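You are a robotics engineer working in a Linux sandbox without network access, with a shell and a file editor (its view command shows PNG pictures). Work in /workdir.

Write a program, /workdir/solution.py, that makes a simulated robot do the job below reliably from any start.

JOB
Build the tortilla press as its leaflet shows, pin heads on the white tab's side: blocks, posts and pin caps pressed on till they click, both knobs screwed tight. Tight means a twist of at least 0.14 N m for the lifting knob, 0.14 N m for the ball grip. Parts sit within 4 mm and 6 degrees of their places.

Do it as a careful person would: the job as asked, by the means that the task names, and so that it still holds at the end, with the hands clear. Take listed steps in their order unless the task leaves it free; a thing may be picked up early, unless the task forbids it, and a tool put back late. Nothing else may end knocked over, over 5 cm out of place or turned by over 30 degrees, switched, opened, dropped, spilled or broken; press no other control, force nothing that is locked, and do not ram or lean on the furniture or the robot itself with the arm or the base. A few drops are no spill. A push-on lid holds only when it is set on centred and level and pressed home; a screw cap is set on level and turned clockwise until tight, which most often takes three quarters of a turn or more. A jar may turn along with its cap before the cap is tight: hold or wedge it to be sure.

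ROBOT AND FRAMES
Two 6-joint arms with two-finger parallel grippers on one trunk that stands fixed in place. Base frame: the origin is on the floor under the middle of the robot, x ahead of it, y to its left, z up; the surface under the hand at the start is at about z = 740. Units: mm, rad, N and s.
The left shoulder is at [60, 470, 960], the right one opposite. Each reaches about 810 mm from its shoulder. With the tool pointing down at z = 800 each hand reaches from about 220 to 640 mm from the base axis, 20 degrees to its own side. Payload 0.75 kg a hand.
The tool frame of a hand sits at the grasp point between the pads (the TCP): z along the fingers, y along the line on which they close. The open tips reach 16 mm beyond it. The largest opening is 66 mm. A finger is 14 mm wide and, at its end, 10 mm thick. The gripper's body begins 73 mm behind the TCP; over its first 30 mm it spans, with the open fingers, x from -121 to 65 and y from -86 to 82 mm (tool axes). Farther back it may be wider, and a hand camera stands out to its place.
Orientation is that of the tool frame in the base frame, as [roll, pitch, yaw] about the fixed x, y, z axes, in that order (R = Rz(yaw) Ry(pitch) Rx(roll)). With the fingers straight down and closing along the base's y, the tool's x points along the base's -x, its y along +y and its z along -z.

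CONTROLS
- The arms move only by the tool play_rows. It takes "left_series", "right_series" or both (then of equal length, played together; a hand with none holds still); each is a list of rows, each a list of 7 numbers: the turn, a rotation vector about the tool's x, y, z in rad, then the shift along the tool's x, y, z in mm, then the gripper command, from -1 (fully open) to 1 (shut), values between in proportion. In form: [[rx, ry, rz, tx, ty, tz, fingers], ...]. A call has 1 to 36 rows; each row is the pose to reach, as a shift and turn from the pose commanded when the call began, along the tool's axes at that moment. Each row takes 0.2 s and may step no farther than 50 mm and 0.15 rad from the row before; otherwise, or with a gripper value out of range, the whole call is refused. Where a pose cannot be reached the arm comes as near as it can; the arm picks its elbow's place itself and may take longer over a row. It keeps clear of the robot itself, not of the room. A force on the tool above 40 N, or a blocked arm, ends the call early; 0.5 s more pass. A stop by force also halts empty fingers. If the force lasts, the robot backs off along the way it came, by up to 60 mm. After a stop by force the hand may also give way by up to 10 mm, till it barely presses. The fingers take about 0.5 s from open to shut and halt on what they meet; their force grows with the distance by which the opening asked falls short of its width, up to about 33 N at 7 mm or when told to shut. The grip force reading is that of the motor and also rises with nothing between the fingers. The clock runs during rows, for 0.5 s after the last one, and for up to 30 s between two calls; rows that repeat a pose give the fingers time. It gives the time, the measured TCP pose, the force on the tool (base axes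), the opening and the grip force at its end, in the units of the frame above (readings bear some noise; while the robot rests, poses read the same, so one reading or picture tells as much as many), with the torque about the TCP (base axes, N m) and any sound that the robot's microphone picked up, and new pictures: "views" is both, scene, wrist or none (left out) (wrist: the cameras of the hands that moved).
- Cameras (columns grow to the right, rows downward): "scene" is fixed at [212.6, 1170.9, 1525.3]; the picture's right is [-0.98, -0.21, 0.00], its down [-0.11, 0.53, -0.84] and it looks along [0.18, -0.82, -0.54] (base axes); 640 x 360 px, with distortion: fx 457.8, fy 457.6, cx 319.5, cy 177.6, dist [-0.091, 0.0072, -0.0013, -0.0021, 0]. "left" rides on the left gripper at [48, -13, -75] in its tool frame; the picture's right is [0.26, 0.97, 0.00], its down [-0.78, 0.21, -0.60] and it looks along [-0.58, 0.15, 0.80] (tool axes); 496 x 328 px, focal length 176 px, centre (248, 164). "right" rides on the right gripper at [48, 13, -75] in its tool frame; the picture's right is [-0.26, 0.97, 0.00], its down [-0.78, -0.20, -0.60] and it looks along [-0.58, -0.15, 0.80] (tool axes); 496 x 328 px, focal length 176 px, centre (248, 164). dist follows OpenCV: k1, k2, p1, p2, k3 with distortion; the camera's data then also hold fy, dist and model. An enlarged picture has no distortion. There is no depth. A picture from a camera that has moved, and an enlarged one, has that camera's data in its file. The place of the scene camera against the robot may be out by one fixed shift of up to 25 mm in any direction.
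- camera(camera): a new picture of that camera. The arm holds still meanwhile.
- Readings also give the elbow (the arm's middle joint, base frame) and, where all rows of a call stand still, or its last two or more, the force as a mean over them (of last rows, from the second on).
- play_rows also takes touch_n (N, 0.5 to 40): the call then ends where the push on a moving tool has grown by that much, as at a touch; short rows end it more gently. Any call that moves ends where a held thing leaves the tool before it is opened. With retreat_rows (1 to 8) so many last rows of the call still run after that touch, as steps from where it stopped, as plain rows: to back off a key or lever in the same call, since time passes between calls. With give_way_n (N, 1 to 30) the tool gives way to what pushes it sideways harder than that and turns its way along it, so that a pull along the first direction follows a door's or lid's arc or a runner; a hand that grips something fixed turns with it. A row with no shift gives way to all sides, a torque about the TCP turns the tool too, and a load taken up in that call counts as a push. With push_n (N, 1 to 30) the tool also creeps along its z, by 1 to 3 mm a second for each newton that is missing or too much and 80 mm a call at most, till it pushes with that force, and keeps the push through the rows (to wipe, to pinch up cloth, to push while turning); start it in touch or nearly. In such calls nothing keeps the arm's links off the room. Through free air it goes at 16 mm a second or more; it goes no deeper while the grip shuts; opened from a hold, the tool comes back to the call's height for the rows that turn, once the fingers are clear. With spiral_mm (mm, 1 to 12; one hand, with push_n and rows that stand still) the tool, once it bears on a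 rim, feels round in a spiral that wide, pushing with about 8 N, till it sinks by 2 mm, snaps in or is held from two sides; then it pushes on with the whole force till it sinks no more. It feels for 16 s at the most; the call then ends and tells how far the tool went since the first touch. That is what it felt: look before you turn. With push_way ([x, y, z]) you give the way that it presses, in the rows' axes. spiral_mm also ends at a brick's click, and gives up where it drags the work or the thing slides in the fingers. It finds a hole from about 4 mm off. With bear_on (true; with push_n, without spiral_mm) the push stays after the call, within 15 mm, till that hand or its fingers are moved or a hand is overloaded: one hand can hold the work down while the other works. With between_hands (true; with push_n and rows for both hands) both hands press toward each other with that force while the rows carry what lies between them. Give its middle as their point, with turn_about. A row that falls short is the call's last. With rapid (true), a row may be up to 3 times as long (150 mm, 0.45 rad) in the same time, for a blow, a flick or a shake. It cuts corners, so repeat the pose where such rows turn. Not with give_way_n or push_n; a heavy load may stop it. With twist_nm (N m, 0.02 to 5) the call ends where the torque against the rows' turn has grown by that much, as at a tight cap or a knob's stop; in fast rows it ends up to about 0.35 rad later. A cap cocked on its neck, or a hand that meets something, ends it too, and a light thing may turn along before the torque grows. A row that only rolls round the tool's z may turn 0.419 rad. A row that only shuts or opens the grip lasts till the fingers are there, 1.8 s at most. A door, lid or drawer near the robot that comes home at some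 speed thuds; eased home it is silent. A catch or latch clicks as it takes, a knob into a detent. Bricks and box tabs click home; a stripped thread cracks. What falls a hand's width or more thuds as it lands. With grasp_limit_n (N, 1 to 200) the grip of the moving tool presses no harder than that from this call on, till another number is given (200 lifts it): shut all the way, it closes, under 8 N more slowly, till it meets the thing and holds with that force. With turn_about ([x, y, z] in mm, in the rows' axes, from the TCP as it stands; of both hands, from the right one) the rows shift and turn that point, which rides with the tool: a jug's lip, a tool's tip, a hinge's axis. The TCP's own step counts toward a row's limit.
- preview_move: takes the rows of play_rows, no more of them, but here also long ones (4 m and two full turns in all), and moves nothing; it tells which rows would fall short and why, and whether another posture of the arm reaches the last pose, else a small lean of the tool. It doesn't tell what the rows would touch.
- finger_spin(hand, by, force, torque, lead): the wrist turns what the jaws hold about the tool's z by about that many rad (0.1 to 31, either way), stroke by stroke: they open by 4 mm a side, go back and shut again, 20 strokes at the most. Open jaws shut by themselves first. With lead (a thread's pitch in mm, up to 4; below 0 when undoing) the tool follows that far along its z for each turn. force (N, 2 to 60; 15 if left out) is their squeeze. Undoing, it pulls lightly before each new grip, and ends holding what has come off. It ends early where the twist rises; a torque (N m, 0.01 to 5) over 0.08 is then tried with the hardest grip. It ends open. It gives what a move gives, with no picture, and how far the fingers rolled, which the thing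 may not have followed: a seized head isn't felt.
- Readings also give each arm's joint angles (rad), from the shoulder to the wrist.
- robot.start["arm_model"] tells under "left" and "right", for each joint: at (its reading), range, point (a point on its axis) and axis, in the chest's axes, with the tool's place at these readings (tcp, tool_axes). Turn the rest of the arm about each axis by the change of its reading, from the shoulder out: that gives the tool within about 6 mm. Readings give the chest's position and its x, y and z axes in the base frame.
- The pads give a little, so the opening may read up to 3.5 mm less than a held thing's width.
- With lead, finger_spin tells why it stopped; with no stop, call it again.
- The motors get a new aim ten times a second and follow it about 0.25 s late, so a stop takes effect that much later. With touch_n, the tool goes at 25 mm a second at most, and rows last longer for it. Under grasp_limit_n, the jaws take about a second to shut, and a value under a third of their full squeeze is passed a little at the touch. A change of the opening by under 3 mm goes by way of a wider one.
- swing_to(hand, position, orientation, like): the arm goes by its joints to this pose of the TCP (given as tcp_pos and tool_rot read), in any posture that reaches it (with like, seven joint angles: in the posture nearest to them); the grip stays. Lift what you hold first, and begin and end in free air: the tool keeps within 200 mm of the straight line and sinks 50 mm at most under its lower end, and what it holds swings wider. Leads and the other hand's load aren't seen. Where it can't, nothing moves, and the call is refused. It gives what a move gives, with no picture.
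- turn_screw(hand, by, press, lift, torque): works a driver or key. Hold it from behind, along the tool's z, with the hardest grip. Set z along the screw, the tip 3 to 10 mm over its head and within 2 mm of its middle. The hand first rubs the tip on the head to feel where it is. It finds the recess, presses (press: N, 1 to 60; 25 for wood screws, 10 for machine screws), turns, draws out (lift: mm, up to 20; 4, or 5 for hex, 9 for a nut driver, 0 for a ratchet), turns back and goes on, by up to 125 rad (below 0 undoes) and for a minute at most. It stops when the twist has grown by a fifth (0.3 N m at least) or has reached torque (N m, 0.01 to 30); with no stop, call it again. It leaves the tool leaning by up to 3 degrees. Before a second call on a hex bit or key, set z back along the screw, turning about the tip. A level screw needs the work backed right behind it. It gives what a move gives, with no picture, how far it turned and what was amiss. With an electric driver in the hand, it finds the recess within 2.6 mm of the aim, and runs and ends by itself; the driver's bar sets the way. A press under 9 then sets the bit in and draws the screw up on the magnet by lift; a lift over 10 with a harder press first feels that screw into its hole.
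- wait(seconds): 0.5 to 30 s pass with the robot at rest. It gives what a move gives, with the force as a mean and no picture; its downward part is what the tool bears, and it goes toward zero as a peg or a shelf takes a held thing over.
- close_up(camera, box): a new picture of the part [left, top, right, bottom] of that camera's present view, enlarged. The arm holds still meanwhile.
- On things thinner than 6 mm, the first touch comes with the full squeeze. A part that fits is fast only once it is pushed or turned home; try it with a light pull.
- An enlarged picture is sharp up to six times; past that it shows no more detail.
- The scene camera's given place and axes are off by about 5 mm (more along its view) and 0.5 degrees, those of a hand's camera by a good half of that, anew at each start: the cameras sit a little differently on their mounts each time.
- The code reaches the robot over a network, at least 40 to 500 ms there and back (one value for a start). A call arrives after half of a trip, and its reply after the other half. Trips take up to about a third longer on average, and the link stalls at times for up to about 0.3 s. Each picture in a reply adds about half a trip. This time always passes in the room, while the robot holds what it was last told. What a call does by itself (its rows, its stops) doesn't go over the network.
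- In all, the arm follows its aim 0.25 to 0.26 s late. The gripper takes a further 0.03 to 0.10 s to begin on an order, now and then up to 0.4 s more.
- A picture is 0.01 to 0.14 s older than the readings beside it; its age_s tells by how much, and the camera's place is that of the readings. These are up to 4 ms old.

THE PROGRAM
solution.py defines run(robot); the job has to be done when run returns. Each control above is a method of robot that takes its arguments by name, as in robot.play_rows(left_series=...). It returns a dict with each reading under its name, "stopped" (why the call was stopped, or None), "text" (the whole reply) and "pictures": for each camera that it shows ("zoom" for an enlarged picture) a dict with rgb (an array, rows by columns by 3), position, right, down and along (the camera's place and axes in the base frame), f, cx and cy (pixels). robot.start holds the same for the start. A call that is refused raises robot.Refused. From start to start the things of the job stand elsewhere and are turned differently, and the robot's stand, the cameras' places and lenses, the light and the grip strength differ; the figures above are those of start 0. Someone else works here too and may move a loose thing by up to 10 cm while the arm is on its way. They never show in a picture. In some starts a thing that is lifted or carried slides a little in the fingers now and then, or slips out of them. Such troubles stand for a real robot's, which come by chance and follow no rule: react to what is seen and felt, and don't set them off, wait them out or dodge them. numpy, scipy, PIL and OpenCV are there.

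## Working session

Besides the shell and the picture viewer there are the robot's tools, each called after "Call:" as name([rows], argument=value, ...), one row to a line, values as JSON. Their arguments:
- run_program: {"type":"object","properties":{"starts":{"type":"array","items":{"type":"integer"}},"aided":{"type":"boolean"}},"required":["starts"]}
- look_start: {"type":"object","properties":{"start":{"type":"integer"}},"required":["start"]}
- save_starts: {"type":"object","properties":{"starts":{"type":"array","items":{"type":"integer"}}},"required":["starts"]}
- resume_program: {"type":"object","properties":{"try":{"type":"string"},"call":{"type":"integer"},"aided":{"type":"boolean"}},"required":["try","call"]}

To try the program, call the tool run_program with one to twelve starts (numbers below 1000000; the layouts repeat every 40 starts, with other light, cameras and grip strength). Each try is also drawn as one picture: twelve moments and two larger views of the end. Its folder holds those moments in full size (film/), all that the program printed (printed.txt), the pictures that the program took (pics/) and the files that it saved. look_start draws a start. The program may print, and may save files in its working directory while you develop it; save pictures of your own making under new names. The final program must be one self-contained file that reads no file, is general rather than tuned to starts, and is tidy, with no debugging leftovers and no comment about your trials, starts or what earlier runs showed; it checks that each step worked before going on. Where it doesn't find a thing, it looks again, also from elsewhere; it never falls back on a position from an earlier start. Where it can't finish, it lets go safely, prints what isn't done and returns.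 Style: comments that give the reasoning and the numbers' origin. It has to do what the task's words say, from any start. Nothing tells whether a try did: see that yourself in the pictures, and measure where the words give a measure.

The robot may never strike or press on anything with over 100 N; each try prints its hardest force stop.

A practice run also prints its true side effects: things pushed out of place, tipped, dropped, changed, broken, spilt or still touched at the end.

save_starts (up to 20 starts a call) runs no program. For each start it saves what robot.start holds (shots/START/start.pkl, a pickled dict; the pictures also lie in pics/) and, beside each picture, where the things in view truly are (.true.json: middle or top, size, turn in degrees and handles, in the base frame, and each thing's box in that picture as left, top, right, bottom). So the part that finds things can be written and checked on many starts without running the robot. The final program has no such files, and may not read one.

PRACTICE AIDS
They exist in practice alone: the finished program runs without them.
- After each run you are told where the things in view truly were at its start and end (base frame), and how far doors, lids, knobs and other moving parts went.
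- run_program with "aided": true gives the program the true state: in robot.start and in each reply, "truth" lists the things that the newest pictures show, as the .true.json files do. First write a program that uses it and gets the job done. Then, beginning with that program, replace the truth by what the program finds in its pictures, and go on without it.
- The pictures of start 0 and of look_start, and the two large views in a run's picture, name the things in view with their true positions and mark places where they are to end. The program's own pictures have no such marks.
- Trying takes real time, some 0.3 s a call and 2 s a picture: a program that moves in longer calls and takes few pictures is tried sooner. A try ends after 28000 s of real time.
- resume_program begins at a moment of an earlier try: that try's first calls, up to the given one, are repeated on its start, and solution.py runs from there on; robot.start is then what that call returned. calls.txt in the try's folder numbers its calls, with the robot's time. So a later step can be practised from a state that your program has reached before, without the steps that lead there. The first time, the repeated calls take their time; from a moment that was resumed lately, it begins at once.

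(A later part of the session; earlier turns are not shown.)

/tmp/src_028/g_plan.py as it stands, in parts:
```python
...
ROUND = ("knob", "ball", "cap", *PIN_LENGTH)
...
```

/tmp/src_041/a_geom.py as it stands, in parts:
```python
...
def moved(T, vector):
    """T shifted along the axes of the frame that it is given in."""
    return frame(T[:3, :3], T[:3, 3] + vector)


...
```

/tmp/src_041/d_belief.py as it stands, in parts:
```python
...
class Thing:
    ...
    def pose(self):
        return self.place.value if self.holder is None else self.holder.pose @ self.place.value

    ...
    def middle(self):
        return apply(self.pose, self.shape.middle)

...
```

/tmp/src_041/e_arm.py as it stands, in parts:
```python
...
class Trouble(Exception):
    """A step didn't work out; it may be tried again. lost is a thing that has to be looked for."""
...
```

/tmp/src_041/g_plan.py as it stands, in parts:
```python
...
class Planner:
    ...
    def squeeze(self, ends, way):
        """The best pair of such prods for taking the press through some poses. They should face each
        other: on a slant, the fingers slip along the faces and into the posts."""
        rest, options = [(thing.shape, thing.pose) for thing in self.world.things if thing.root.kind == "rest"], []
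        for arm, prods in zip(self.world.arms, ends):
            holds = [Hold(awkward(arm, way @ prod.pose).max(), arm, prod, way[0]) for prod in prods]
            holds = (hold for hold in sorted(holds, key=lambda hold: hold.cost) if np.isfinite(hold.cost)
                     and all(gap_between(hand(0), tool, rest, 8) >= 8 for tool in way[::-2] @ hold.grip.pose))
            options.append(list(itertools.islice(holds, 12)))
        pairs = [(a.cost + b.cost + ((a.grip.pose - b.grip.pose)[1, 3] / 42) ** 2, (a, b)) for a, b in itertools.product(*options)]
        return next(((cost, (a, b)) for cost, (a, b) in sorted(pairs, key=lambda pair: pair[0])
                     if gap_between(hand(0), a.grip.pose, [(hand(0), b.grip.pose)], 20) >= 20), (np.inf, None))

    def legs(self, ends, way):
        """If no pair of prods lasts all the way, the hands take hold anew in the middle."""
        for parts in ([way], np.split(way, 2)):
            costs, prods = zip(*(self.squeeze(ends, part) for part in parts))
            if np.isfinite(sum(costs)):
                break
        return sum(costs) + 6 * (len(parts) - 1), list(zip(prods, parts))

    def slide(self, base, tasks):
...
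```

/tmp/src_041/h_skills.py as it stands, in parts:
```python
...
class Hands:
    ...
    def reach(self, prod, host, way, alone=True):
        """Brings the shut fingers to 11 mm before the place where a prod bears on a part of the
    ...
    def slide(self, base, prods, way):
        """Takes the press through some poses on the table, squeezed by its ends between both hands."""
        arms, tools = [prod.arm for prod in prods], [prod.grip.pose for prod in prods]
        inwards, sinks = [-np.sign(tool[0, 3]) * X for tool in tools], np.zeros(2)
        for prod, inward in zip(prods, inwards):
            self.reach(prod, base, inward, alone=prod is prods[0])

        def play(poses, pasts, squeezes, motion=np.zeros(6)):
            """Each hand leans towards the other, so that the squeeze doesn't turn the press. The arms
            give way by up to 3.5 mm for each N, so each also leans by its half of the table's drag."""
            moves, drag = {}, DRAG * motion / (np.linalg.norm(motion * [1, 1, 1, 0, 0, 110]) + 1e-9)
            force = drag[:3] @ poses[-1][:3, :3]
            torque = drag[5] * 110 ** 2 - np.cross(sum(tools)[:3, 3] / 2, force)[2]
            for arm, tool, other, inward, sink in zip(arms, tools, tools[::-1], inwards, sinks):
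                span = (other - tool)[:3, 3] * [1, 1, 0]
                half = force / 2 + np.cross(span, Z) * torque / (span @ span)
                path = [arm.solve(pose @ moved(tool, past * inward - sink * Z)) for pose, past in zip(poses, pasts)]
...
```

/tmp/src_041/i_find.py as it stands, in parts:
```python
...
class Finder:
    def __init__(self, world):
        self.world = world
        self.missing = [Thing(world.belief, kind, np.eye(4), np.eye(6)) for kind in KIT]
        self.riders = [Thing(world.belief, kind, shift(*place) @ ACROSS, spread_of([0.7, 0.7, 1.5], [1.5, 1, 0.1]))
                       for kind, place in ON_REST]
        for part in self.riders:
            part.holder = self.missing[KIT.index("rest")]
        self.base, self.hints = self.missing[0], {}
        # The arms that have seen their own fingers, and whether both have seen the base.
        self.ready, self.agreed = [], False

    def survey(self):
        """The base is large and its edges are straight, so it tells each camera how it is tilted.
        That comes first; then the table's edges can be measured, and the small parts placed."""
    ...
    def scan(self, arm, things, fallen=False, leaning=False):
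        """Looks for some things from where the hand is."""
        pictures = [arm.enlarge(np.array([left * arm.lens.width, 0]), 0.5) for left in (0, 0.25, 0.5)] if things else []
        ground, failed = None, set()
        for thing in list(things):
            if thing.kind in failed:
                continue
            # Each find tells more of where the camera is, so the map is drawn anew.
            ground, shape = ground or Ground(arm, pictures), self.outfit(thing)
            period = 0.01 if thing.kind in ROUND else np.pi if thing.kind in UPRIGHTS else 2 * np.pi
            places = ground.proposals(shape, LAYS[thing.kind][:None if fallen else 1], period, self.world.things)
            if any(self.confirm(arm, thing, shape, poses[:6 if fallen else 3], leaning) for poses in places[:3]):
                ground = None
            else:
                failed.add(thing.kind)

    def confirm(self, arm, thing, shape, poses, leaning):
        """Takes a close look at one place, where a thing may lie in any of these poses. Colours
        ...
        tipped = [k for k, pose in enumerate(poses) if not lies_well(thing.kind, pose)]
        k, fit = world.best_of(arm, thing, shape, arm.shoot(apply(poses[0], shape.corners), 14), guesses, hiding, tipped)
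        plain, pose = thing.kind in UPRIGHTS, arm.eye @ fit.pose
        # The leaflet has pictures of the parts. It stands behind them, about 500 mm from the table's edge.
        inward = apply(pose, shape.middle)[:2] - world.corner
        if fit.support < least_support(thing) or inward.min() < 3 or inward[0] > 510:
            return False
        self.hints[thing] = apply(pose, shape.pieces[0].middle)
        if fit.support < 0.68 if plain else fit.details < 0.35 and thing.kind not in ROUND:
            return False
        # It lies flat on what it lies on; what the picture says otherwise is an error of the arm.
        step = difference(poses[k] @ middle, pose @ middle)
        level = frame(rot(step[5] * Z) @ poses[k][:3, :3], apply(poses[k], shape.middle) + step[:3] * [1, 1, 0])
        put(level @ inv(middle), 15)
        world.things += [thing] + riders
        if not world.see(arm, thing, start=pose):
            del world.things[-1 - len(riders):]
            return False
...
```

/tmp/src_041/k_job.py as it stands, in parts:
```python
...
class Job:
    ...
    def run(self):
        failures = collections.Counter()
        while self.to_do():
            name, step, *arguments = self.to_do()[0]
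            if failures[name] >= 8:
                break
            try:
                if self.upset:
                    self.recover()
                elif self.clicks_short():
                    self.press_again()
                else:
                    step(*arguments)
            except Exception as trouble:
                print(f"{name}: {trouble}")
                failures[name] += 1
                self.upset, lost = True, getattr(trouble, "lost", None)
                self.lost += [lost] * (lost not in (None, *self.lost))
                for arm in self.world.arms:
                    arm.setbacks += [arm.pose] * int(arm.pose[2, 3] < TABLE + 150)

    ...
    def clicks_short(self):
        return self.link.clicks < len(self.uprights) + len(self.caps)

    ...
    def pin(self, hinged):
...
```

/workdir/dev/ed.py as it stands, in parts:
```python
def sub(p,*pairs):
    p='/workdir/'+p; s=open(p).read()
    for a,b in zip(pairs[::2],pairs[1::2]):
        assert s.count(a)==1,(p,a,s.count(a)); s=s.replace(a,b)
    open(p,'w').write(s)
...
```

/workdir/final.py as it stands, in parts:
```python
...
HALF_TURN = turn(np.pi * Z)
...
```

```bash
cd /workdir; cat dev/ed.py; sed -n 76,117p src/g_plan.py; sed -n 108,200p src/k_job.py; grep -n "strayed" src/*.py; grep -n "HALF_TURN" src/*.py | head
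```

```text
def sub(p,*pairs):
    p='/workdir/'+p; s=open(p).read()
    for a,b in zip(pairs[::2],pairs[1::2]):
        assert s.count(a)==1,(p,a,s.count(a)); s=s.replace(a,b)
    open(p,'w').write(s)
def cut(p,a,b,new):
    p='/workdir/'+p; s=open(p).read(); i=s.index(a); j=s.index(b,i+1) if b else len(s); open(p,'w').write(s[:i]+new+s[j:])
            grips.append(grip)
    return grips


def prods_at(point, up, out, face):
    """Poses of the shut fingers that bear on a face, given by points, and reach down to a point of it."""
    backs, prods = np.arange(-8, 30, 0.5), []
    for yaw, lean in itertools.product(range(0, 360, 30), (0, 14, 28, 42, -14, -28)):
        prod = Grip(point, rot(yaw * DEG * up) @ X, up, lean, 0, 0)
        points = apply(inv(prod.pose), face - backs[:, None, None] * out)
        inside = np.any([(piece.distance(points) < 0).any(1) for piece in hand(0).pieces], 0)
        if inside.any() and backs[inside].max() < 14:
            prod.pose = moved(prod.pose, backs[inside].max() * out)
            prods.append(prod)
    return prods


def prods_of(kind):
    """The prods on a pin's head, on the top of a block or post, and on the base's two end faces."""
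    def grid(x, y, z):
        return np.array(list(itertools.product(x, y, z)))

    if kind in PIN_LENGTH:
        return prods_at(np.array([0, 5, -HEAD]), -Y, -Z, np.vstack([ring(8, 16), ring(4, 8)]) - HEAD * Z)
    if kind == "base":
        return [prod for end in (-1, 1) for y in (-58, -45, 0, 45, 58)
                for prod in prods_at(np.array([115 * end, y, 6]), Z, end * X, grid([115 * end], range(-75, 76, 3), range(2, 21, 3)))]
    top = SHAPES[kind].pieces[0].high[2]
    return prods_at(top * Z, Z, Z, grid(np.linspace(-12, 12, 9), np.linspace(-7, 7, 5), [top]))


GRIPS = {kind: grips_of(kind) for kind in SHAPES if kind not in ("base", "rest")}
# Far out, the hand has to slant, and the rest's bar leaves no room for that beside a cap. So it is taken by its ends.
END_GRIPS = [Grip((0, 3.5, 7.5), side * Z, -Y, lean, 15, 8, 4.0) for side in (1, -1) for lean in (0, 24, 42, -24, -34)]
ALL_GRIPS = {kind: grips + spare_grips(kind) + END_GRIPS * (kind == "cap") for kind, grips in GRIPS.items()}
PRODS = {kind: prods_of(kind) for kind in ("base", "block", "post", *PIN_LENGTH)}
# Points on the underside of the hand, no more than 45 mm apart.
UNDERSIDE = np.array([(x, y, z) for xs, ys, z in (((-35, 0, 35), (-86, -43, 0, 43, 86), -73), ((68,), (-28, 0, 28), -68),
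                                                  ((-78, -121), (-26, 0, 26), -92), ((-22, 22), (-40, 0, 40), -40),
                                                  ((-121, 38), (0,), -152)) for x in xs for y in ys], float)


    def review(self):
        """Looks at the press from above: at how plate and lever lie on it, and whether a pin that has
        no cap yet has crept out."""
        self.mount()
        arm = self.world.overlook(self.base.middle + 30 * Z, 240, self.world.arms)
        if arm is None:
            raise Trouble("no camera gets above the press")
        self.hands.see_work(arm, self.base, touched=True)
        for part in filter(None, map(self.fitted, HINGED)):
            # One that is pinned and doesn't show is taken to be askew.
            for pose in [part.place.value] + [HINGED[part.kind].seat @ swung(part.kind, degrees) for degrees in (0, 3)]:
                lay(part, pose)
                shake(part)
                if self.world.see(arm, part):
                    break
            else:
                if not self.pinned(part):
                    raise Trouble(f"the {part.kind} is not where it was", lost=part)
        for pin in [pin for pin in self.fast if pin.kind in PIN_LENGTH and pin.kind not in self.caps]:
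            if self.gap_at_head(arm, pin) > 4:
                self.fast.remove(pin)
        return arm

    def gap_at_head(self, arm, pin):
        """How far a pin on the press is from home; nan if it doesn't show anywhere along its holes."""
        world, seat, slack = self.world, PIN_SEATS[pin.kind], spread_of([0.5, 0.3, 4], [0.4, 0.5, 0.1])
        places = [seat @ shift(0, 0.8, -gap) for gap in range(1, 50, 8)]

        def found_near(place):
            """A few edges fit anywhere, also where the head would be sunk in the wood."""
            pin.place.reset(place, slack)
            return world.see(arm, pin) and (inv(seat) @ pin.place.value)[2, 3] < 2.5

        if not found_near(places[0]):
            pin.place.reset(places[0], slack)
            poses = [self.base.pose @ place for place in places]
            picture = arm.shoot(np.vstack([apply(pose, pin.shape.corners) for pose in poses]), 5)
            _, fit = world.best_of(arm, pin, pin.shape, picture, [(pose, world.expect(arm, pin)[2]) for pose in poses])
            along = (inv(poses[0]) @ arm.eye @ fit.pose)[2, 3]
            if fit.support < least_support(pin) or not found_near(places[0] @ shift(z=along)):
                pin.place.reset(places[0], slack)
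                return np.nan
        return -(inv(seat) @ pin.place.value)[2, 3]

    def clicks_short(self):
        return self.link.clicks < len(self.uprights) + len(self.caps)

    def mount(self):
        """Blocks and posts count as pieces of the base and help to find it, unless one may be loose."""
        parts, self.base.shape = list(self.uprights.values()), SHAPES["base"]
        self.world.things = [thing for thing in self.world.things if thing not in parts] + parts * self.clicks_short()
        for part in parts * (not self.clicks_short()):
            self.base.shape = self.base.shape.joined(part.shape, part.place.value)

    def press_again(self):
        """Presses on posts and blocks till what has popped loose is back, or at the end on each of them,
        since the microphone can miss a pop. The posts come first: a knock has most leverage on them."""
        hands, world, link, popped = self.hands, self.world, self.link, self.clicks_short()
        for k in (1 + popped) * sorted(self.uprights, reverse=True):
            part, seat, arm = self.uprights[k], self.uprights[k].place.value, self.review()
            part.place.reset(seat, spread_of([0.5, 0.5, 3], [2, 6, 2]))
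            if popped and not (self.pinned(part) or world.see(arm, part)) and world.in_sight(arm, part) > 120:
                del self.uprights[k]
                part.ride_on(None)
                raise Trouble(f"a {part.kind} has come off", lost=part)
            part.place.reset(seat, 0 * np.eye(6))
            try:
                prod = self.planner.prod(part, part.pose, world.arms)
            except Trouble:
                continue
            past, before = hands.reach(prod, self.base, -Z), link.snaps
            for distance in (4, 7):
                if link.snaps == before and prod.arm.force[2] < FIRM:
                    prod.arm.glide(past(distance), 20)
            hands.rise(prod.arm)
            if popped and not self.clicks_short():
                break
        if popped or not self.clicks_short():
            unexplained, link.clicks = self.clicks_short(), len(self.uprights) + len(self.caps)
            self.pressed, arm = not popped, self.review()
            for cap in self.caps.values() if unexplained else ():
                hands.spot(arm, cap)

    # The parts
    def loose(self, kind):
        """The parts of a kind that are not on the press yet, the nearest first."""
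        parts = [part for part in self.world.all(kind) if part.root is not self.base]
        return sorted(parts, key=lambda part: np.linalg.norm(part.middle - self.base.middle))

    def fitted(self, kind):
        return next((part for part in self.world.all(kind) if part.root is self.base), None)

    def pinned(self, part):
src/d_belief.py:74:        self.strayed = False   # whether it has had to be looked for anew
src/h_skills.py:64:                if part.kind in UPRIGHTS and part.strayed and self.world.reverses(arm, part):
src/i_find.py:194:        self.hints[thing], thing.strayed = thing.middle, True
src/b_parts.py:8:HALF_TURN = turn(np.pi * Z)
```

```bash
cd /workdir; sed -n 60,101p src/i_find.py; grep -n "TROUBLE\|SLIDE" runs/041_start61/trace.txt | cut -c1-260 | head -40; cat runs/041_start61/printed.txt | cut -c1-200 | head -30
```

```text
                                                      if thing.kind in ("base", "plate")):
                return point - middle

    def proposals(self, shape, lays, period, things):
        """Places where a shape covers its own colours and has others round it, the best first, each
        with the poses that suit it. The outline is tried in all turns round the thickest patches of
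        its colour. The score is 1.5 at best; a part that is half hidden still gets 0.55."""
        cell = int(np.clip(shape.reach / 20, 1, 4))
        half, slack = int((1.6 * shape.reach + 8) / cell), int((0.4 * shape.reach + 10) / cell)
        main, maps = shape.pieces[0].colour or "steel", {}
        for look in {piece.colour or "steel" for piece in shape.pieces}:
            small = cv2.resize(self.evidence(look, things), None, fx=1 / cell, fy=1 / cell, interpolation=cv2.INTER_AREA)
            maps[look] = np.pad(small, half + slack)
        heat = cv2.GaussianBlur(np.maximum(maps[main], 0), (0, 0), 0.4 * shape.reach / cell)
        heat, found = np.ascontiguousarray(heat[half + slack:-half - slack, half + slack:-half - slack]), []
        for _ in range(6):
            row, column = np.unravel_index(np.argmax(heat), heat.shape)
            if heat[row, column] < 0.04:
                break
            cv2.circle(heat, (int(column), int(row)), int(1.5 * slack), 0, -1)
            seed, size = cell * np.array([row, column]), 2 * (half + slack) + 1
            for lay in lays:
                place, tries = self.stands(seed, lay, shape, things), []
                upright = abs(lay[2, 2]) > 0.9
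                for yaw in np.arange(0, period if upright else 2 * np.pi, min(10 / shape.reach, 0.3)):
                    pose = moved(turn(yaw * Z) @ lay, place)
                    score = sum(cv2.matchTemplate(maps[look][row:row + size, column:column + size], weights, cv2.TM_CCORR)
                                for look, weights in self.template(shape, pose, seed, cell, half, main).items())
                    best = np.unravel_index(np.argmax(score), score.shape)
                    scale = 1 - (apply(pose, shape.middle)[2] - TABLE) / (self.eye[2] - TABLE)
                    tries.append((score[best], moved(pose, np.r_[scale * cell * (np.array(best) - slack), 0])))
                found += [entry for entry in tries if entry[0] > 0.55]
        places = []
        for _, pose in sorted(found, key=lambda entry: -entry[0]):
            poses = next((poses for poses in places
                          if np.linalg.norm(apply(pose, shape.middle) - apply(poses[0], shape.middle)) < shape.reach / 2), None)
            if poses is None:
                places.append([pose])
            elif all(np.linalg.norm(rotvec(inv(other) @ pose)) > (0.5 if period <= np.pi else 1.0) for other in poses):
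                poses.append(pose)
        return places

845: 572  922.2  SLIDE to [356.8 139.9] -35.8 via [371.8 149.9] [('left', array([-127.,   58.,   22.]), array([ 0.,  0., -1.]), np.float64(0.0)), ('right', array([130., -47.,  23.]), array([-0.41,  0.23, -0.88]), np.float64(1.0))]
873: 593  974.5 #### TROUBLE Trouble('the press has slipped from between the hands') slide:422 < slide_press:458 < cap:472
1164: 662 1074.2  SLIDE to [328.4 219.9] -73.0 via [343.4 179.9] [('left', array([-127.,   58.,   22.]), array([ 0.,  0., -1.]), np.float64(0.0)), ('right', array([128., -45.,  23.]), array([-0.47,  0.  , -0.88]), np.float64(0.3))]
1190: 681 1143.1 #### TROUBLE Trouble('the press has slipped from between the hands') slide:422 < slide_press:458 < cap:472
press cap 1 on: the press has slipped from between the hands
press cap 1 on: the press has slipped from between the hands
press cap 1 on: the base is not where it was
press cap 1 on: something is in the hand's way
press cap 1 on: something is in the hand's way
press cap 1 on: the arm was stopped: stopped in row 8 (left hand): the force on the tool passed its limit at 44 N (the readings are from after the stop); the commanded pose is now the measured one
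press cap 1 on: something is in the hand's way
press cap 1 on: something is in the hand's way
Not done: press cap 1 on; press cap 2 on; screw the ball grip tight; make sure of the blocks and posts; set plate and lever straight
calls 1032 clock 1607.8 real 1487 cpu 183
```

```bash
cd /workdir; cat > /tmp/e1.py <<'EOF'
import sys; sys.path.insert(0,'dev')
from ed import *
sub('src/g_plan.py',
"((a.grip.pose - b.grip.pose)[1, 3] / 42) ** 2, (a, b))", "abs((a.grip.pose - b.grip.pose)[1, 3] / 36) ** 3, (a, b))",
'''        """If no pair of prods lasts all the way, the hands take hold anew in the middle."""
        for parts in ([way], np.split(way, 2)):
            costs, prods = zip(*(self.squeeze(ends, part) for part in parts))
            if np.isfinite(sum(costs)):
                break
        return sum(costs) + 6 * (len(parts) - 1), list(zip(prods, parts))
''','''        """If no good pair of prods lasts all the way, the hands take hold anew in the middle."""
        best = (np.inf, None)
        for parts, extra in (([way], 0), (np.split(way, 2), 6)):
            if best[0] > 2 * extra:
                costs, prods = zip(*(self.squeeze(ends, part) for part in parts))
                best = min(best, (sum(costs) + extra, list(zip(prods, parts))), key=lambda option: option[0])
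        return best
''')
sub('src/h_skills.py',
'''        for prod, inward in zip(prods, inwards):
            self.reach(prod, base, inward, alone=prod is prods[0])
''','''        for prod, inward in zip(prods, inwards):
            self.reach(prod, base, inward, alone=prod is prods[0])
        # Seen from near, the height is sure. Slanted tips would bear only 5 mm under the board's edge.
        tools = [moved(tool, -3.5 * Z) for tool in tools]
''')
sub('src/i_find.py',
'''        self.ready, self.agreed = [], False
''','''        self.ready, self.agreed = [], False
        # The way the base last faced, once there is something on it that may hide its tab and dowels.
        self.facing = None
''',
'''        self.hints[thing], thing.strayed = thing.middle, True
''','''        self.hints[thing], thing.strayed = thing.middle, True
        if thing is self.base and any(part.root is thing for part in self.riders):
            self.facing = thing.pose[:3, 0]
''',
'''            if any(self.confirm(''','''            if thing is self.base and self.facing is not None:
                places = [[pose if pose[:3, 0] @ self.facing > 0 else pose @ HALF_TURN for pose in poses] for poses in places]
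            if any(self.confirm(''',
'''        if fit.support < 0.68 if plain else fit.details < 0.35 and thing.kind not in ROUND:
''','''        known = thing.kind in ROUND or hiding and fit.support > 0.75
        if fit.support < 0.68 if plain else fit.details < 0.35 and not known:
''')
sub('src/k_job.py',
'''                if self.clicks_short():
                    raise Trouble(f"the {pin.kind} has popped a block or post loose on its way in")
''','''                # A post that has popped loose would topple; a block is too low for that.
                if self.clicks_short() and pin.kind == "short pin":
                    raise Trouble(f"the {pin.kind} has popped a post loose on its way in")
''',
"failures[name] >= 8","failures[name] >= 12")
EOF
python3 /tmp/e1.py; python3 dev/build.py dev; cat dev/mock.py | head -40; (for n in 21 22 29 26; do python3 dev/mock.py $n; done > /tmp/m1.txt 2>&1 &  for n in 25 8 7 27; do python3 dev/mock.py $n; done > /tmp/m2.txt 2>&1; wait); cat /tmp/m1.txt /tmp/m2.txt | cut -c1-200; for n in 21 22 29 26 25 8 7 27; do echo == $n; grep SLIDE /tmp/mock/$n.txt | cut -c1-260; done
```

```text
"""A kinematic stand-in for the robot, with perfect sight: finds slips of the pen and planning failures."""
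import sys; sys.path.insert(0,'/workdir/dev')
from harness import *
from prog import *
from scipy.spatial.transform import Rotation
class Refused(Exception): pass
class Mock:
    Refused=Refused
    def __init__(s,n): s.start=pickle.load(open(f'/workdir/shots/{n}/start.pkl','rb')); s.r={k:v for k,v in s.start.items() if k!='pictures'}; s.cmd={}; s.done=set(); s.turned=0; s.width=0
    def play_rows(s,**k):
        r=dict(s.r,text='',stopped=None)
        for a in S.world.arms:
            rows=k.get(a.side+'_series')
            if not rows: continue
            assert len(rows)<=36; R=np.array([[0]*6+[0]]+rows)
            T=[nudged(a.command,np.r_[x[3:6],x[:3]]) for x in R]
            for A,B in zip(T,T[1:]):
                d=own_difference(A,B); assert np.linalg.norm(d[:3])<=50 and (np.linalg.norm(d[3:])<=.15 or np.abs(d[:5]).max()<1e-4 and abs(d[5])<.419),d
            c=a.angles(T[-1]); q=c-a.sag(c); q=c-a.sag(q)-(2*a.ways-1)*Posture(a,q).friction()
            if 'slide' in [x.name for x in traceback.extract_stack()] and sum('series' in x for x in k)==2: q=a.last_path[-1]
            t=Posture(a,q).tool
            for x in T:
                c=a.angles(x)
                if c[2]<.25 or abs(c[5])>3.1 or abs(c[3])>2.05 or c[4]>2.2: log('OUT OF REACH',a.side,x[:3,3],c); break
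            r[a.side+'_tcp_pos']=t[:3,3]; r[a.side+'_tool_rot']=Rotation.from_matrix(t[:3,:3]).as_euler('xyz')
            names=[x.name for x in traceback.extract_stack()]
            r[a.side+'_finger_gap']=a.opening if a.opening else (S.width-.5 if a.held or 'grasp' in names or 'screw' in names or 'centre' in names else 0)
            r[a.side+'_torque']=[0,0,0]; r[a.side+'_wrist_force']=[0,0,0]
            if 'screw' in names:
                if S.screwing.turned>6.28*THREADS[S.screwing.kind]: r[a.side+'_torque']=[0,0,.3]
            f=a.fitting
            if f and f.part not in s.done and a.held is f.part and (f.part.kind in('block','post') and f.short()<2 or sum('series' in x for x in k)==2): s.done.add(f.part); r['text']='heard: snap'
        r['clock']=s.r['clock']+.2*len(next(v for x,v in k.items() if 'series' in x))+.6; s.r=r; return r
    def close_up(s,camera,box): return dict(pictures=dict(zoom=s.start['pictures'][camera]),text='')
if __name__=='__main__':
    World.see=lambda *a,**k:True; World.find_fingers=lambda *a:True
    def survey(J): cheat(J,n); a=J.world.arms[1]; a.tint=table_tint(a.shoot().rgb); J.finder.find_corner(a); relocate(J); print('corner',J.world.corner,'base',J.base.pose[:2,3]); J.surveyed=True
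    def scatter(J,seed):
        rng=np.random.default_rng(seed); w=J.world; big=[t for t in w.things if t.kind in NOMINAL]
        old=np.round(np.mean([t.middle[:2]-NOMINAL[t.kind] for t in big],0)/50)*50
corner [ 227. -197.] base [386. 165.]
The tortilla press is built.
21 504 1081 cpu 50
corner [ 260. -260.] base [383. 124.]
The tortilla press is built.
22 505 1081 cpu 49
corner [ 257. -161.] base [425. 221.]
The tortilla press is built.
29 506 1090 cpu 74
corner [ 227. -218.] base [354. 165.]
The tortilla press is built.
26 480 1034 cpu 56
corner [ 251. -161.] base [440. 203.]
screw the ball grip tight: no hand can take the ball out of the way
screw the ball grip tight: no hand can take the ball out of the way
screw the ball grip tight: no hand can take the ball to its place
screw the ball grip tight: no hand can take the ball out of the way
screw the ball grip tight: no hand can take the ball out of the way
screw the ball grip tight: no hand can take the ball to its place
screw the ball grip tight: no hand can take the ball out of the way
screw the ball grip tight: no hand can take the ball out of the way
screw the ball grip tight: no hand can take the ball to its place
screw the ball grip tight: no hand can take the ball out of the way
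screw the ball grip tight: no hand can take the ball out of the way
screw the ball grip tight: no hand can take the ball to its place
Not done: screw the ball grip tight; make sure of the blocks and posts; set plate and lever straight
25 415 913 cpu 207
corner [ 269. -251.] base [357. 122.]
The tortilla press is built.
8 515 1108 cpu 49
corner [ 230. -245.] base [418. 113.]
The tortilla press is built.
7 506 1089 cpu 55
corner [ 281. -206.] base [422. 169.]
The tortilla press is built.
27 506 1087 cpu 106
== 21
 296  619.0  SLIDE to [396. 145.] -35.0 via [396. 165.] [('left', array([-127.,  -58.,   22.]), array([ 0.,  0., -1.]), np.float64(0.0)), ('right', array([128., -52.,  23.]), array([ 0.  ,  0.67, -0.74]), np.float64(1.5))]
== 22
 288  597.4  SLIDE to [413. 104.] -44.0 via [398. 114.] [('left', array([-127.,  -58.,   22.]), array([ 0.,  0., -1.]), np.float64(0.0)), ('right', array([128., -60.,  23.]), array([-0.12,  0.21, -0.97]), np.float64(0.1))]
== 29
 332  714.0  SLIDE to [405. 121.] -52.0 via [415. 171.] [('left', array([-127.,  -58.,   22.]), array([ 0.,  0., -1.]), np.float64(0.0)), ('right', array([130., -60.,  23.]), array([-0.41,  0.23, -0.88]), np.float64(0.2))]
== 26
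 273  574.0  SLIDE to [384. 105.] -61.0 via [384. 165.] [('left', array([-127.,  -58.,   22.]), array([ 0.,  0., -1.]), np.float64(0.1)), ('right', array([128., -59.,  23.]), array([-0.21,  0.12, -0.97]), np.float64(0.1))]
== 25
 345  754.8  SLIDE to [360. -17.] 96.0 via [360. 203.] [('left', array([130., -47.,  23.]), array([-0.41,  0.23, -0.88]), np.float64(0.2)), ('right', array([-129.,    0.,   23.]), array([ 0.67, -0.  , -0.74]), np.float64(1.5))]
== 8
 301  651.4  SLIDE to [377.  62.] 100.0 via [367.  92.] [('left', array([128., -59.,  23.]), array([-0.21,  0.12, -0.97]), np.float64(0.1)), ('right', array([-128.,  -59.,   23.]), array([ 0.21,  0.12, -0.97]), np.float64(0.2))]
== 7
 290  610.8  SLIDE to [378.  93.] -62.0 via [398. 103.] [('left', array([-127.,  -58.,   22.]), array([ 0.,  0., -1.]), np.float64(0.0)), ('right', array([128., -59.,  23.]), array([-0.21,  0.12, -0.97]), np.float64(0.1))]
== 27
 334  717.8  SLIDE to [442. 169.] -36.0 via [432. 169.] [('left', array([-127.,  -58.,   22.]), array([ 0.,  0., -1.]), np.float64(0.0)), ('right', array([125., -63.,  23.]), array([ 0.  ,  0.47, -0.88]), np.float64(1.6))]
```

```bash
cd /workdir; grep -n "SLIDE\|TROUBLE\|PLAN\|STEP\|###" /tmp/mock/25.txt | cut -c1-220 | tail -40; sed -n 197,322p src/g_plan.py; sed -n 155,215p src/h_skills.py
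```

```text
1:   0    0.0 #### step survey
3:   2    0.0 #### step upright 0
24:  18   38.8 #### step upright 1
61:  45   98.0 #### step upright 2
81:  59  126.6 #### step upright 3
101:  74  164.4 #### step disc
120:  88  198.4 #### step plate
142: 103  233.8 #### step pin plate
217: 146  323.6 #### step knob knob plate
341: 244  522.6 #### step lever
364: 258  555.0 #### step pin lever
443: 301  651.2 #### step cap
502: 333  727.0 #### step cap
666: 345  754.8  SLIDE to [360. -17.] 96.0 via [360. 203.] [('left', array([130., -47.,  23.]), array([-0.41,  0.23, -0.88]), np.float64(0.2)), ('right', array([-129.,    0.,   23.]), array([ 0.67, -0.  , -0.74]), np.flo
702: 369  820.6 #### step cap
750: 400  883.8 #### step knob ball lever
889: 400  883.8 #### TROUBLE Trouble('no hand can take the ball out of the way') move_aside:209 < slide_press:455 < knob:401
903: 404  897.6 #### step knob ball lever
1042: 404  897.6 #### TROUBLE Trouble('no hand can take the ball out of the way') move_aside:209 < slide_press:455 < knob:401
1053: 405  898.8 #### step knob ball lever
1057: 405  898.8 #### TROUBLE Trouble('no hand can take the ball to its place') unblock:182 < fetch:164 < bring:207 < knob:406
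1068: 406  900.0 #### step knob ball lever
1207: 406  900.0 #### TROUBLE Trouble('no hand can take the ball out of the way') move_aside:209 < slide_press:455 < knob:401
1218: 407  901.2 #### step knob ball lever
1357: 407  901.2 #### TROUBLE Trouble('no hand can take the ball out of the way') move_aside:209 < slide_press:455 < knob:401
1368: 408  902.4 #### step knob ball lever
1372: 408  902.4 #### TROUBLE Trouble('no hand can take the ball to its place') unblock:182 < fetch:164 < bring:207 < knob:406
1383: 409  903.6 #### step knob ball lever
1522: 409  903.6 #### TROUBLE Trouble('no hand can take the ball out of the way') move_aside:209 < slide_press:455 < knob:401
1533: 410  904.8 #### step knob ball lever
1672: 410  904.8 #### TROUBLE Trouble('no hand can take the ball out of the way') move_aside:209 < slide_press:455 < knob:401
1683: 411  906.0 #### step knob ball lever
1687: 411  906.0 #### TROUBLE Trouble('no hand can take the ball to its place') unblock:182 < fetch:164 < bring:207 < knob:406
1698: 412  907.2 #### step knob ball lever
1837: 412  907.2 #### TROUBLE Trouble('no hand can take the ball out of the way') move_aside:209 < slide_press:455 < knob:401
1848: 413  908.4 #### step knob ball lever
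1987: 413  908.4 #### TROUBLE Trouble('no hand can take the ball out of the way') move_aside:209 < slide_press:455 < knob:401
1998: 414  909.6 #### step knob ball lever
2002: 414  909.6 #### TROUBLE Trouble('no hand can take the ball to its place') unblock:182 < fetch:164 < bring:207 < knob:406
        return best

    def takes(self, part):
        poses, grips = likenesses(part.kind, part.pose), ALL_GRIPS[part.kind]

        def holds(grips):
            """Turned about the cap's axis, a grip on its ends would take the rest's bar too."""
            return [self.hold(arm, part, grip, poses[:1 if grip.square in END_GRIPS else None], grip.opening)
                    for arm in self.world.arms for grip in grips]

        takes = holds(grips)
        if cheapest(takes).cost > 1.5:
            takes += holds([grip.slanted(degrees) for grip in grips if part.holder is None or grip in END_GRIPS
                            for degrees in (12, -12, 22, -22)])
        return [take for take in takes if take.arm]

    def puts(self, part, goal, before):
        # What is to be screwed on must lie along the wrist's axis.
        goals, grips = likenesses(part.kind, goal), GRIPS[part.kind][:1 if part.kind in ("knob", "ball") else None]
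        puts = [self.hold(arm, part, grip, goals, grip.width + 6, before=before) for arm in self.world.arms for grip in grips]
        return [put for put in puts if put.arm]

    def plan(self, part, puts, relay):
        """What it costs to bring a part to its goal, how to take it up, how to put it down, and
        whether that is at the goal. Where no hand does well at both ends, it is put down on the way,
        where the other hand or another grip gets it; relay is what that costs."""
        takes, ways = self.takes(part), list(itertools.product(self.world.arms, ALL_GRIPS[part.kind]))
        takes = [cheapest(take for take in takes if (take.arm, take.grip.square) == way) for way in ways]
        puts = [cheapest(put for put in puts if (put.arm, put.grip) == way) for way in ways]
        first, last = np.array([take.cost for take in takes]), 2 * np.array([put.cost for put in puts])
        best = np.argmin(first + last)
        for margin in (20, 8) if first[best] + last[best] > first.min() + last.min() + relay else ():
            lays = LAYS[part.kind][:1 if lies_well(part.kind, part.pose) else None]
            spots, costs = self.spots(part, lays, [(arm, grip.pose, grip.opening) for arm, grip in ways], margin)
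            costs, checked = costs + [[grip.cost / 2] for _, grip in ways], {}
            # These costs are rough. The best route is checked, till it holds no great surprise.
            for count in range(300):
                route = best_route(first, costs, last, relay)
                for way, k in set(route) - set(checked):
                    checked[way, k] = self.stop(part, spots[k], *ways[way])
                worse = [stop for stop in route if checked[stop].cost > costs[stop] + 1 + count / 20]
                for way, k in worse:
                    costs[way, k] = checked[way, k].cost
                    costs[way] += 0.03
                if route and not worse:
                    cost = first[route[0][0]] + sum(costs[stop] + relay / 2 for stop in route) + last[route[-1][0]]
                    return cost, takes[route[0][0]], checked[route[0]], False
                if not route:
                    break
            if np.isfinite(first[best] + last[best]):
                break
        return first[best] + last[best], takes[best], puts[best], True

    def stop(self, part, poses, arm, grip):
        """A hold at a place on the table. The hand should stay 12 mm from all else there."""
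        hold = self.hold(arm, part, grip, poses, grip.opening)
        if hold.arm:
            room = gap_between(hand(round(grip.opening)), hold.pose @ grip.pose, self.world.obstacles(skip=[part]), 12)
            hold.cost += ((12 - room) / 4) ** 2 if room > 5 else np.inf
        return hold

    def aside(self, arm, shun):
        """A place for a load, held as it is now; near the hand, but not near some points. If it has
        slid up between the fingers, it is let go up to 10 mm above the table. A lever on its side
        has to go where it can be rolled up."""
        part, obstacles = arm.load, self.world.obstacles(skip=[arm.load])
        pose, opening = likenesses(part.kind, part.pose)[0], round(min(arm.gap + 12, OPEN))
        tool, lays = inv(pose) @ arm.pose, []
        for lay in LAYS[part.kind]:
            lowest = max(apply(alike @ tool, hand(opening).corners)[:, 2].min() for alike in turned_on(part.kind, lay))
            lays.append(moved(lay, np.clip(TABLE + 2 - lowest, 0, 10) * Z))
        for margin in (20, 8):
            spots, (costs,) = self.spots(part, lays, [(arm, tool, opening)], margin)
            places, tipped = np.array([poses[0, :3, 3] for poses in spots]), [not lies_well(part.kind, poses[0]) for poses in spots]
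            costs += np.linalg.norm(places - part.middle, axis=1) / 250 + 2 * np.array(tipped)
            costs += sum(3 * (np.linalg.norm(places - point, axis=1) < reach + part.shape.reach) for point, reach in shun)
            for k in np.argsort(costs)[:min(300, np.isfinite(costs).sum())]:
                spot = spots[k][np.argmin(awkward(arm, spots[k] @ tool))]
                stuck = part.kind == "lever" and not lies_well("lever", spot) and self.roll(part, spot)[0].cost > 4
                if not stuck and gap_between(hand(opening), spot @ tool, obstacles, margin / 2) >= margin / 2:
                    return spot @ inv(pose) @ part.pose
        raise Trouble(f"there is no room to put the {part.kind} down")

    def roll(self, lever, pose):
        """For a lever that lies on its side: the hold on its stud, and its poses, 5 degrees apart, as it
        rolls over an edge onto its foot. The hand goes along for 65 degrees; then it drops by itself."""
        side = np.sign(pose[2, 1])
        way = [pose @ shift(y=-10 * side) @ turn(-side * degrees * DEG * X) @ shift(y=10 * side) for degrees in range(0, 91, 5)]
        grips = [Grip(LEVER_STUD + (0, side, 2.5), closing, Z, lean, 6, 16) for closing in (X, -X) for lean in (50, 60, 70, -50, -60, -70)]
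        return cheapest(Hold(sum(self.hold(arm, lever, grip, end[None], grip.opening).cost for end in way[:14:13]), arm, grip, pose)
                        for arm in self.world.arms for grip in grips), way

    def stroke(self, part):
        """The hold for screwing a knob, and how far the wrist can roll to either side from it. The
        fingers, 4 mm open, keep as far from the rest of the press as leaves a useful stroke. The wrist's
        axis is up to 2 mm off the stud's, so a long stroke on the ball would lever the posts off."""
        grip, obstacles, best = GRIPS[part.kind][0], self.world.obstacles(skip=[part]), (Hold(), 0.0)
        step, poses = np.pi / 12, likenesses(part.kind, part.pose)
        rooms = np.array([nearest(hand(round(grip.width + 9)), moved(pose @ grip.pose, -6 * Z), obstacles, 9) for pose in poses])
        for arm in self.world.arms:
            costs, rolls = awkward(arm, poses @ grip.pose), arm.angles(poses @ grip.pose)[:, 5]
            for k, half in itertools.product(range(24), range(1, 3 if part.kind == "ball" else 7)):
                span = np.arange(k - half, k + half + 1) % 24
                cost = costs[span].mean() + 4 / half + ((9 - rooms[span].min()) / 4) ** 2
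                if rooms[span].min() > 1.5 and np.ptp(rolls[span]) < 4 and cost < best[0].cost:
                    best = (Hold(cost, arm, grip, poses[k]), half * step)
        if best[0].arm is None:
            raise Trouble(f"there is no room to turn the {part.kind}")
        return best

    def spots(self, part, lays, ways, margin=20):
        """Free places on the table for a part, each as the poses in which it looks the same there,
        and what each way to hold it (arm, tool in the part's frame, opening) costs at each."""
        tops, wide = self.world.tops([part], margin), self.world.tops([part], 20)
        places = np.array([(*self.world.corner + (x, y), 0) for x in range(35, 380, 25) for y in range(35, 750, 25)])
        spots, costs = [], []
        for lay in lays:
            stands = part.kind in ROUND and abs(lay[2, 2]) > 0.9
            turns = [turn(yaw * DEG * Z) @ lay for yaw in range(0, 1 if stands else 360, 18)]
            poses = np.array([moved(pose, place) for pose in turns
                              for place in places[(tops(apply(pose, part.shape.skin[::3]) + places[:, None]) <= TABLE).all(1)]])
            poses = poses.reshape(-1, 1, 4, 4) @ inv(lay) @ turned_on(part.kind, lay)
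            spots += list(poses)
            # What is dropped near an edge may fall off the table.
            risk = np.clip(1 - (poses[:, 0, :2] @ np.r_[part.shape.middle, 1] - self.world.corner).min(1) / 120, 0, 1) ** 2
            costs.append([risk + self.costs_at(arm, poses @ tool, opening, tops, wide).min(1) for arm, tool, opening in ways])
        arm.set_fingers(arm.gap + room)

    def fetch(self, part, host, puts):
        """Gets a part into a hand that can do one of these puts. Gives the hand, and the seat on
        the host as the part is turned."""
        seats = [inv(host.pose) @ put.pose for put in puts]
        for stops in range(6):
            cost, take, put, direct = self.planner.plan(part, puts, RELAY * (1 + stops))
            if np.isinf(cost):
                self.unblock(part, host, puts)
                continue
            alike = inv(take.pose) @ part.pose
            self.pick(part, take)
            if direct:
                return take.arm, seats[puts.index(put)] @ alike
            self.set_down(take.arm, put.pose @ alike)
        raise Trouble(f"the {part.kind} didn't get to the right hand")

    def unblock(self, part, host, puts):
        """Moves a loose neighbour without which a hand would get at a part."""
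        things = self.world.things
        for other in sorted(things, key=lambda other: np.linalg.norm(other.middle - part.middle))[:6]:
            if other is not part and other.kind in GRIPS and other.root.kind != "base":
                self.world.things = [thing for thing in things if thing is not other]
                cost, self.world.things = self.planner.plan(part, puts, RELAY)[0], things
                if np.isfinite(cost):
                    return self.move_aside(other, host, [], [(part.middle, 200)])
        raise Trouble(f"no hand can take the {part.kind} to its place")

    def set_down(self, arm, goal):
        part, planned = arm.load, arm.load.place.value

        def tool(above):
            return moved(goal, above * Z) @ inv(part.place.value)

        self.go(arm, tool(25))
        self.see_load(arm)
        if np.linalg.norm(own_difference(inv(planned), inv(part.place.value)) * [1, 1, 1, 40, 40, 40]) > 10:
            raise Trouble(f"the {part.kind} has slid in the fingers")
        arm.close_in(tool(8), -Z, 3.0)
        arm.glide(tool(-1), 25)
        self.let_go(arm, room=12)
        self.rise(arm, 55)
        part.place.reset(moved(goal, (part.pose - goal)[:3, 3] * [1, 1, 0]), 0 * np.eye(6))
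        part.loosen([4, 4, 1], [1, 1, 4])
        self.spot(arm, part)

    def move_aside(self, part, host, puts, shun):
        """If it can be done, the part is put down by the hand and the grip for one of its later puts."""
        if np.isfinite(self.planner.plan(part, puts, RELAY)[0]):
            arm, _ = self.fetch(part, host, puts)
        else:
            take = cheapest(self.planner.takes(part))
            if take.arm is None:
                raise Trouble(f"no hand can take the {part.kind} out of the way")
            arm = take.arm
            self.pick(part, take)
        self.set_down(arm, self.planner.aside(arm, shun))

    def roll_up(self, lever):
        """Rolls a lever that has fallen on its side back onto its foot."""
```

```bash
cd /workdir; sed -n 502,890p /tmp/mock/25.txt | cut -c1-200 | grep -v "plan \| hold " | head -120; tail -30 dev/mock.py
```

```text
 333  727.0 #### step cap
 333  727.0 straighten  plate 3.50
 333  727.0 straighten  lever 4.50
 333  727.0 slide_press  (Capping Placing)
 333  727.0  slide  base8 (Capping Placing)
 333  727.0   = ((((Hold Hold) [[[ -0.1   -0.99   0.   440.  ]
  [  0.99  -0.1    0.   203.  ]
  [  0.     0.     1.   742.  ]
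  [  0.     0.     0.     1.  ]]

 [[ -0.1   -0.99   0.   433.33]
  [  0.99  -0.1    0.   203.  ]
  [  0.     0.     1.   742.  ]
  [  0.     0.     0.     1.  ]]

 [[ -0.1   -0.99   0.   426.67]
  [  0.99  -0.1    0.   203.  ]
  [  0.     0.     1.   742.  ]
  [  0.     0.     0.     1.  ]]

 [[ -0.1   -0.99   0.   420.  ]
  [  0.99  -0.1    0.   203.  ]
  [  0.     0.     1.   742.  ]
  [  0.     0.     0.     1.  ]]

 [[ -0.1   -0.99   0.   413.33]
  [  0.99  -0.1    0.   203.  ]
  [  0.     0.     1.   742.  ]
  [  0.     0.     0.     1.  ]]

 [[ -0.1   -0.99   0.   406.67]
  [  0.99  -0.1    0.   203.  ]
  [  0.     0.     1.   742.  ]
  [  0.     0.     0.     1.  ]]

 [[ -0.1   -0.99   0.   400.  ]
  [  0.99  -0.1    0.   203.  ]
  [  0.     0.     1.   742.  ]
  [  0.     0.     0.     1.  ]]

 [[ -0.1   -0.99   0.   393.33]
  [  0.99  -0.1    0.   203.  ]
  [  0.     0.     1.   742.  ]
  [  0.     0.     0.     1.  ]]

 [[ -0.1   -0.99   0.   386.67]
  [  0.99  -0.1    0.   203.  ]
  [  0.     0.     1.   742.  ]
  [  0.     0.     0.     1.  ]]

 [[ -0.1   -0.99   0.   380.  ]
  [  0.99  -0.1    0.   203.  ]
  [  0.     0.     1.   742.  ]
  [  0.     0.     0.     1.  ]]

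 [[ -0.1   -0.99   0.   373.33]
  [  0.99  -0.1    0.   203.  ]
  [  0.     0.     1.   742.  ]
  [  0.     0.     0.     1.  ]]

 [[ -0.1   -0.99   0.   366.67]
  [  0.99  -0.1    0.   203.  ]
  [  0.     0.     1.   742.  ]
  [  0.     0.     0.     1.  ]]

 [[ -0.1   -0.99   0.   360.  ]
  [  0.99  -0.1    0.   203.  ]
  [  0.     0.     1.   742.  ]
  [  0.     0.     0.     1.  ]]

 [[ -0.1   -0.99   0.   360.  ]
  [  0.99  -0.1    0.   203.  ]
  [  0.     0.     1.   742.  ]
  [  0.     0.     0.     1.  ]]

 [[ -0.1   -0.99   0.   360.  ]
  [  0.99  -0.1    0.   184.67]
  [  0.     0.     1.   742.  ]
  [  0.     0.     0.     1.  ]]

 [[ -0.1   -0.99   0.   360.  ]
  [  0.99  -0.1    0.   166.33]
  [  0.     0.     1.   742.  ]
  [  0.     0.     0.     1.  ]]

 [[ -0.1   -0.99   0.   360.  ]
  [  0.99  -0.1    0.   148.  ]
  [  0.     0.     1.   742.  ]
  [  0.     0.     0.     1.  ]]

 [[ -0.1   -0.99   0.   360.  ]
  [  0.99  -0.1    0.   129.67]
  [  0.     0.     1.   742.  ]
  [  0.     0.     0.     1.  ]]

 [[ -0.1   -0.99   0.   360.  ]
  [  0.99  -0.1    0.   111.33]
  [  0.     0.     1.   742.  ]
  [  0.     0.     0.     1.  ]]

 [[ -0.1   -0.99   0.   360.  ]
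  [  0.99  -0.1    0.    93.  ]
  [  0.     0.     1.   742.  ]
  [  0.     0.     0.     1.  ]]

 [[ -0.1   -0.99   0.   360.  ]
  [  0.99  -0.1    0.    74.67]
  [  0.     0.     1.   742.  ]
  [  0.     0.     0.     1.  ]]

 [[ -0.1   -0.99   0.   360.  ]
  [  0.99  -0.1    0.    56.33]
  [  0.     0.     1.   742.  ]
  [  0.     0.     0.     1.  ]]

 [[ -0.1   -0.99   0.   360.  ]
  [  0.99  -0.1    0.    38.  ]
  [  0.     0.     1.   742.  ]
  [  0.     0.     0.     1.  ]]

        for t in w.things:
            if t.holder is None and t not in big:
                while True:
                    p=np.r_[c+rng.uniform((30,25),(420,450)),TABLE]
                    if far(p)<705 and dist(p)>t.shape.reach*0+42 and all(np.linalg.norm(p-q)>52 for q in done): break
                done.append(p); t.place.value=frame(rot(rng.uniform(-3.14,3.14)*Z),p)
        log('layout',[(t.kind,t.middle[:2].round()) for t in w.things])
    NOMINAL=dict(rest=(275,140),base=(145,362),lever=(300,370),disc=(300,615),plate=(115,620))
    def relocate(J):
        if 'r' in name: return scatter(J,int(name.split('r')[1]))
        if ':' in name:
            d=np.array(eval(name.split(':')[1]))-J.world.corner; J.world.corner[:]+=d
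            for t in J.world.things:
                if t.holder is None: t.place.value=moved(t.place.value,np.r_[d,0])
    Job.survey=survey; trace_all()
    g=Hands.come_down
    def come_down(self,*a): S.width=a[-1]; return g(self,*a)
    Hands.come_down=come_down
    cm=Arm.commands
    def commands(self,path,*a): self.last_path=path; return cm(self,path,*a)
    Arm.commands=commands
    h=Hands.screw
    def screw(self,part): S.screwing=part; return h(self,part)
    Hands.screw=screw
    os.makedirs('/tmp/mock',exist_ok=True)
    for name in sys.argv[1:]:
        n=int(name.split(':')[0].split('r')[0])
        S.truth={}; S.world=None; S.n=0; S.log=open(f'/tmp/mock/{name}.txt','w',buffering=1); t=time.time()
        try: run(Proxy(Mock(n))); print(name,S.n,round(S.clock),'cpu',round(time.time()-t),flush=True)
        except Exception: print(n); traceback.print_exc(limit=-5)
```

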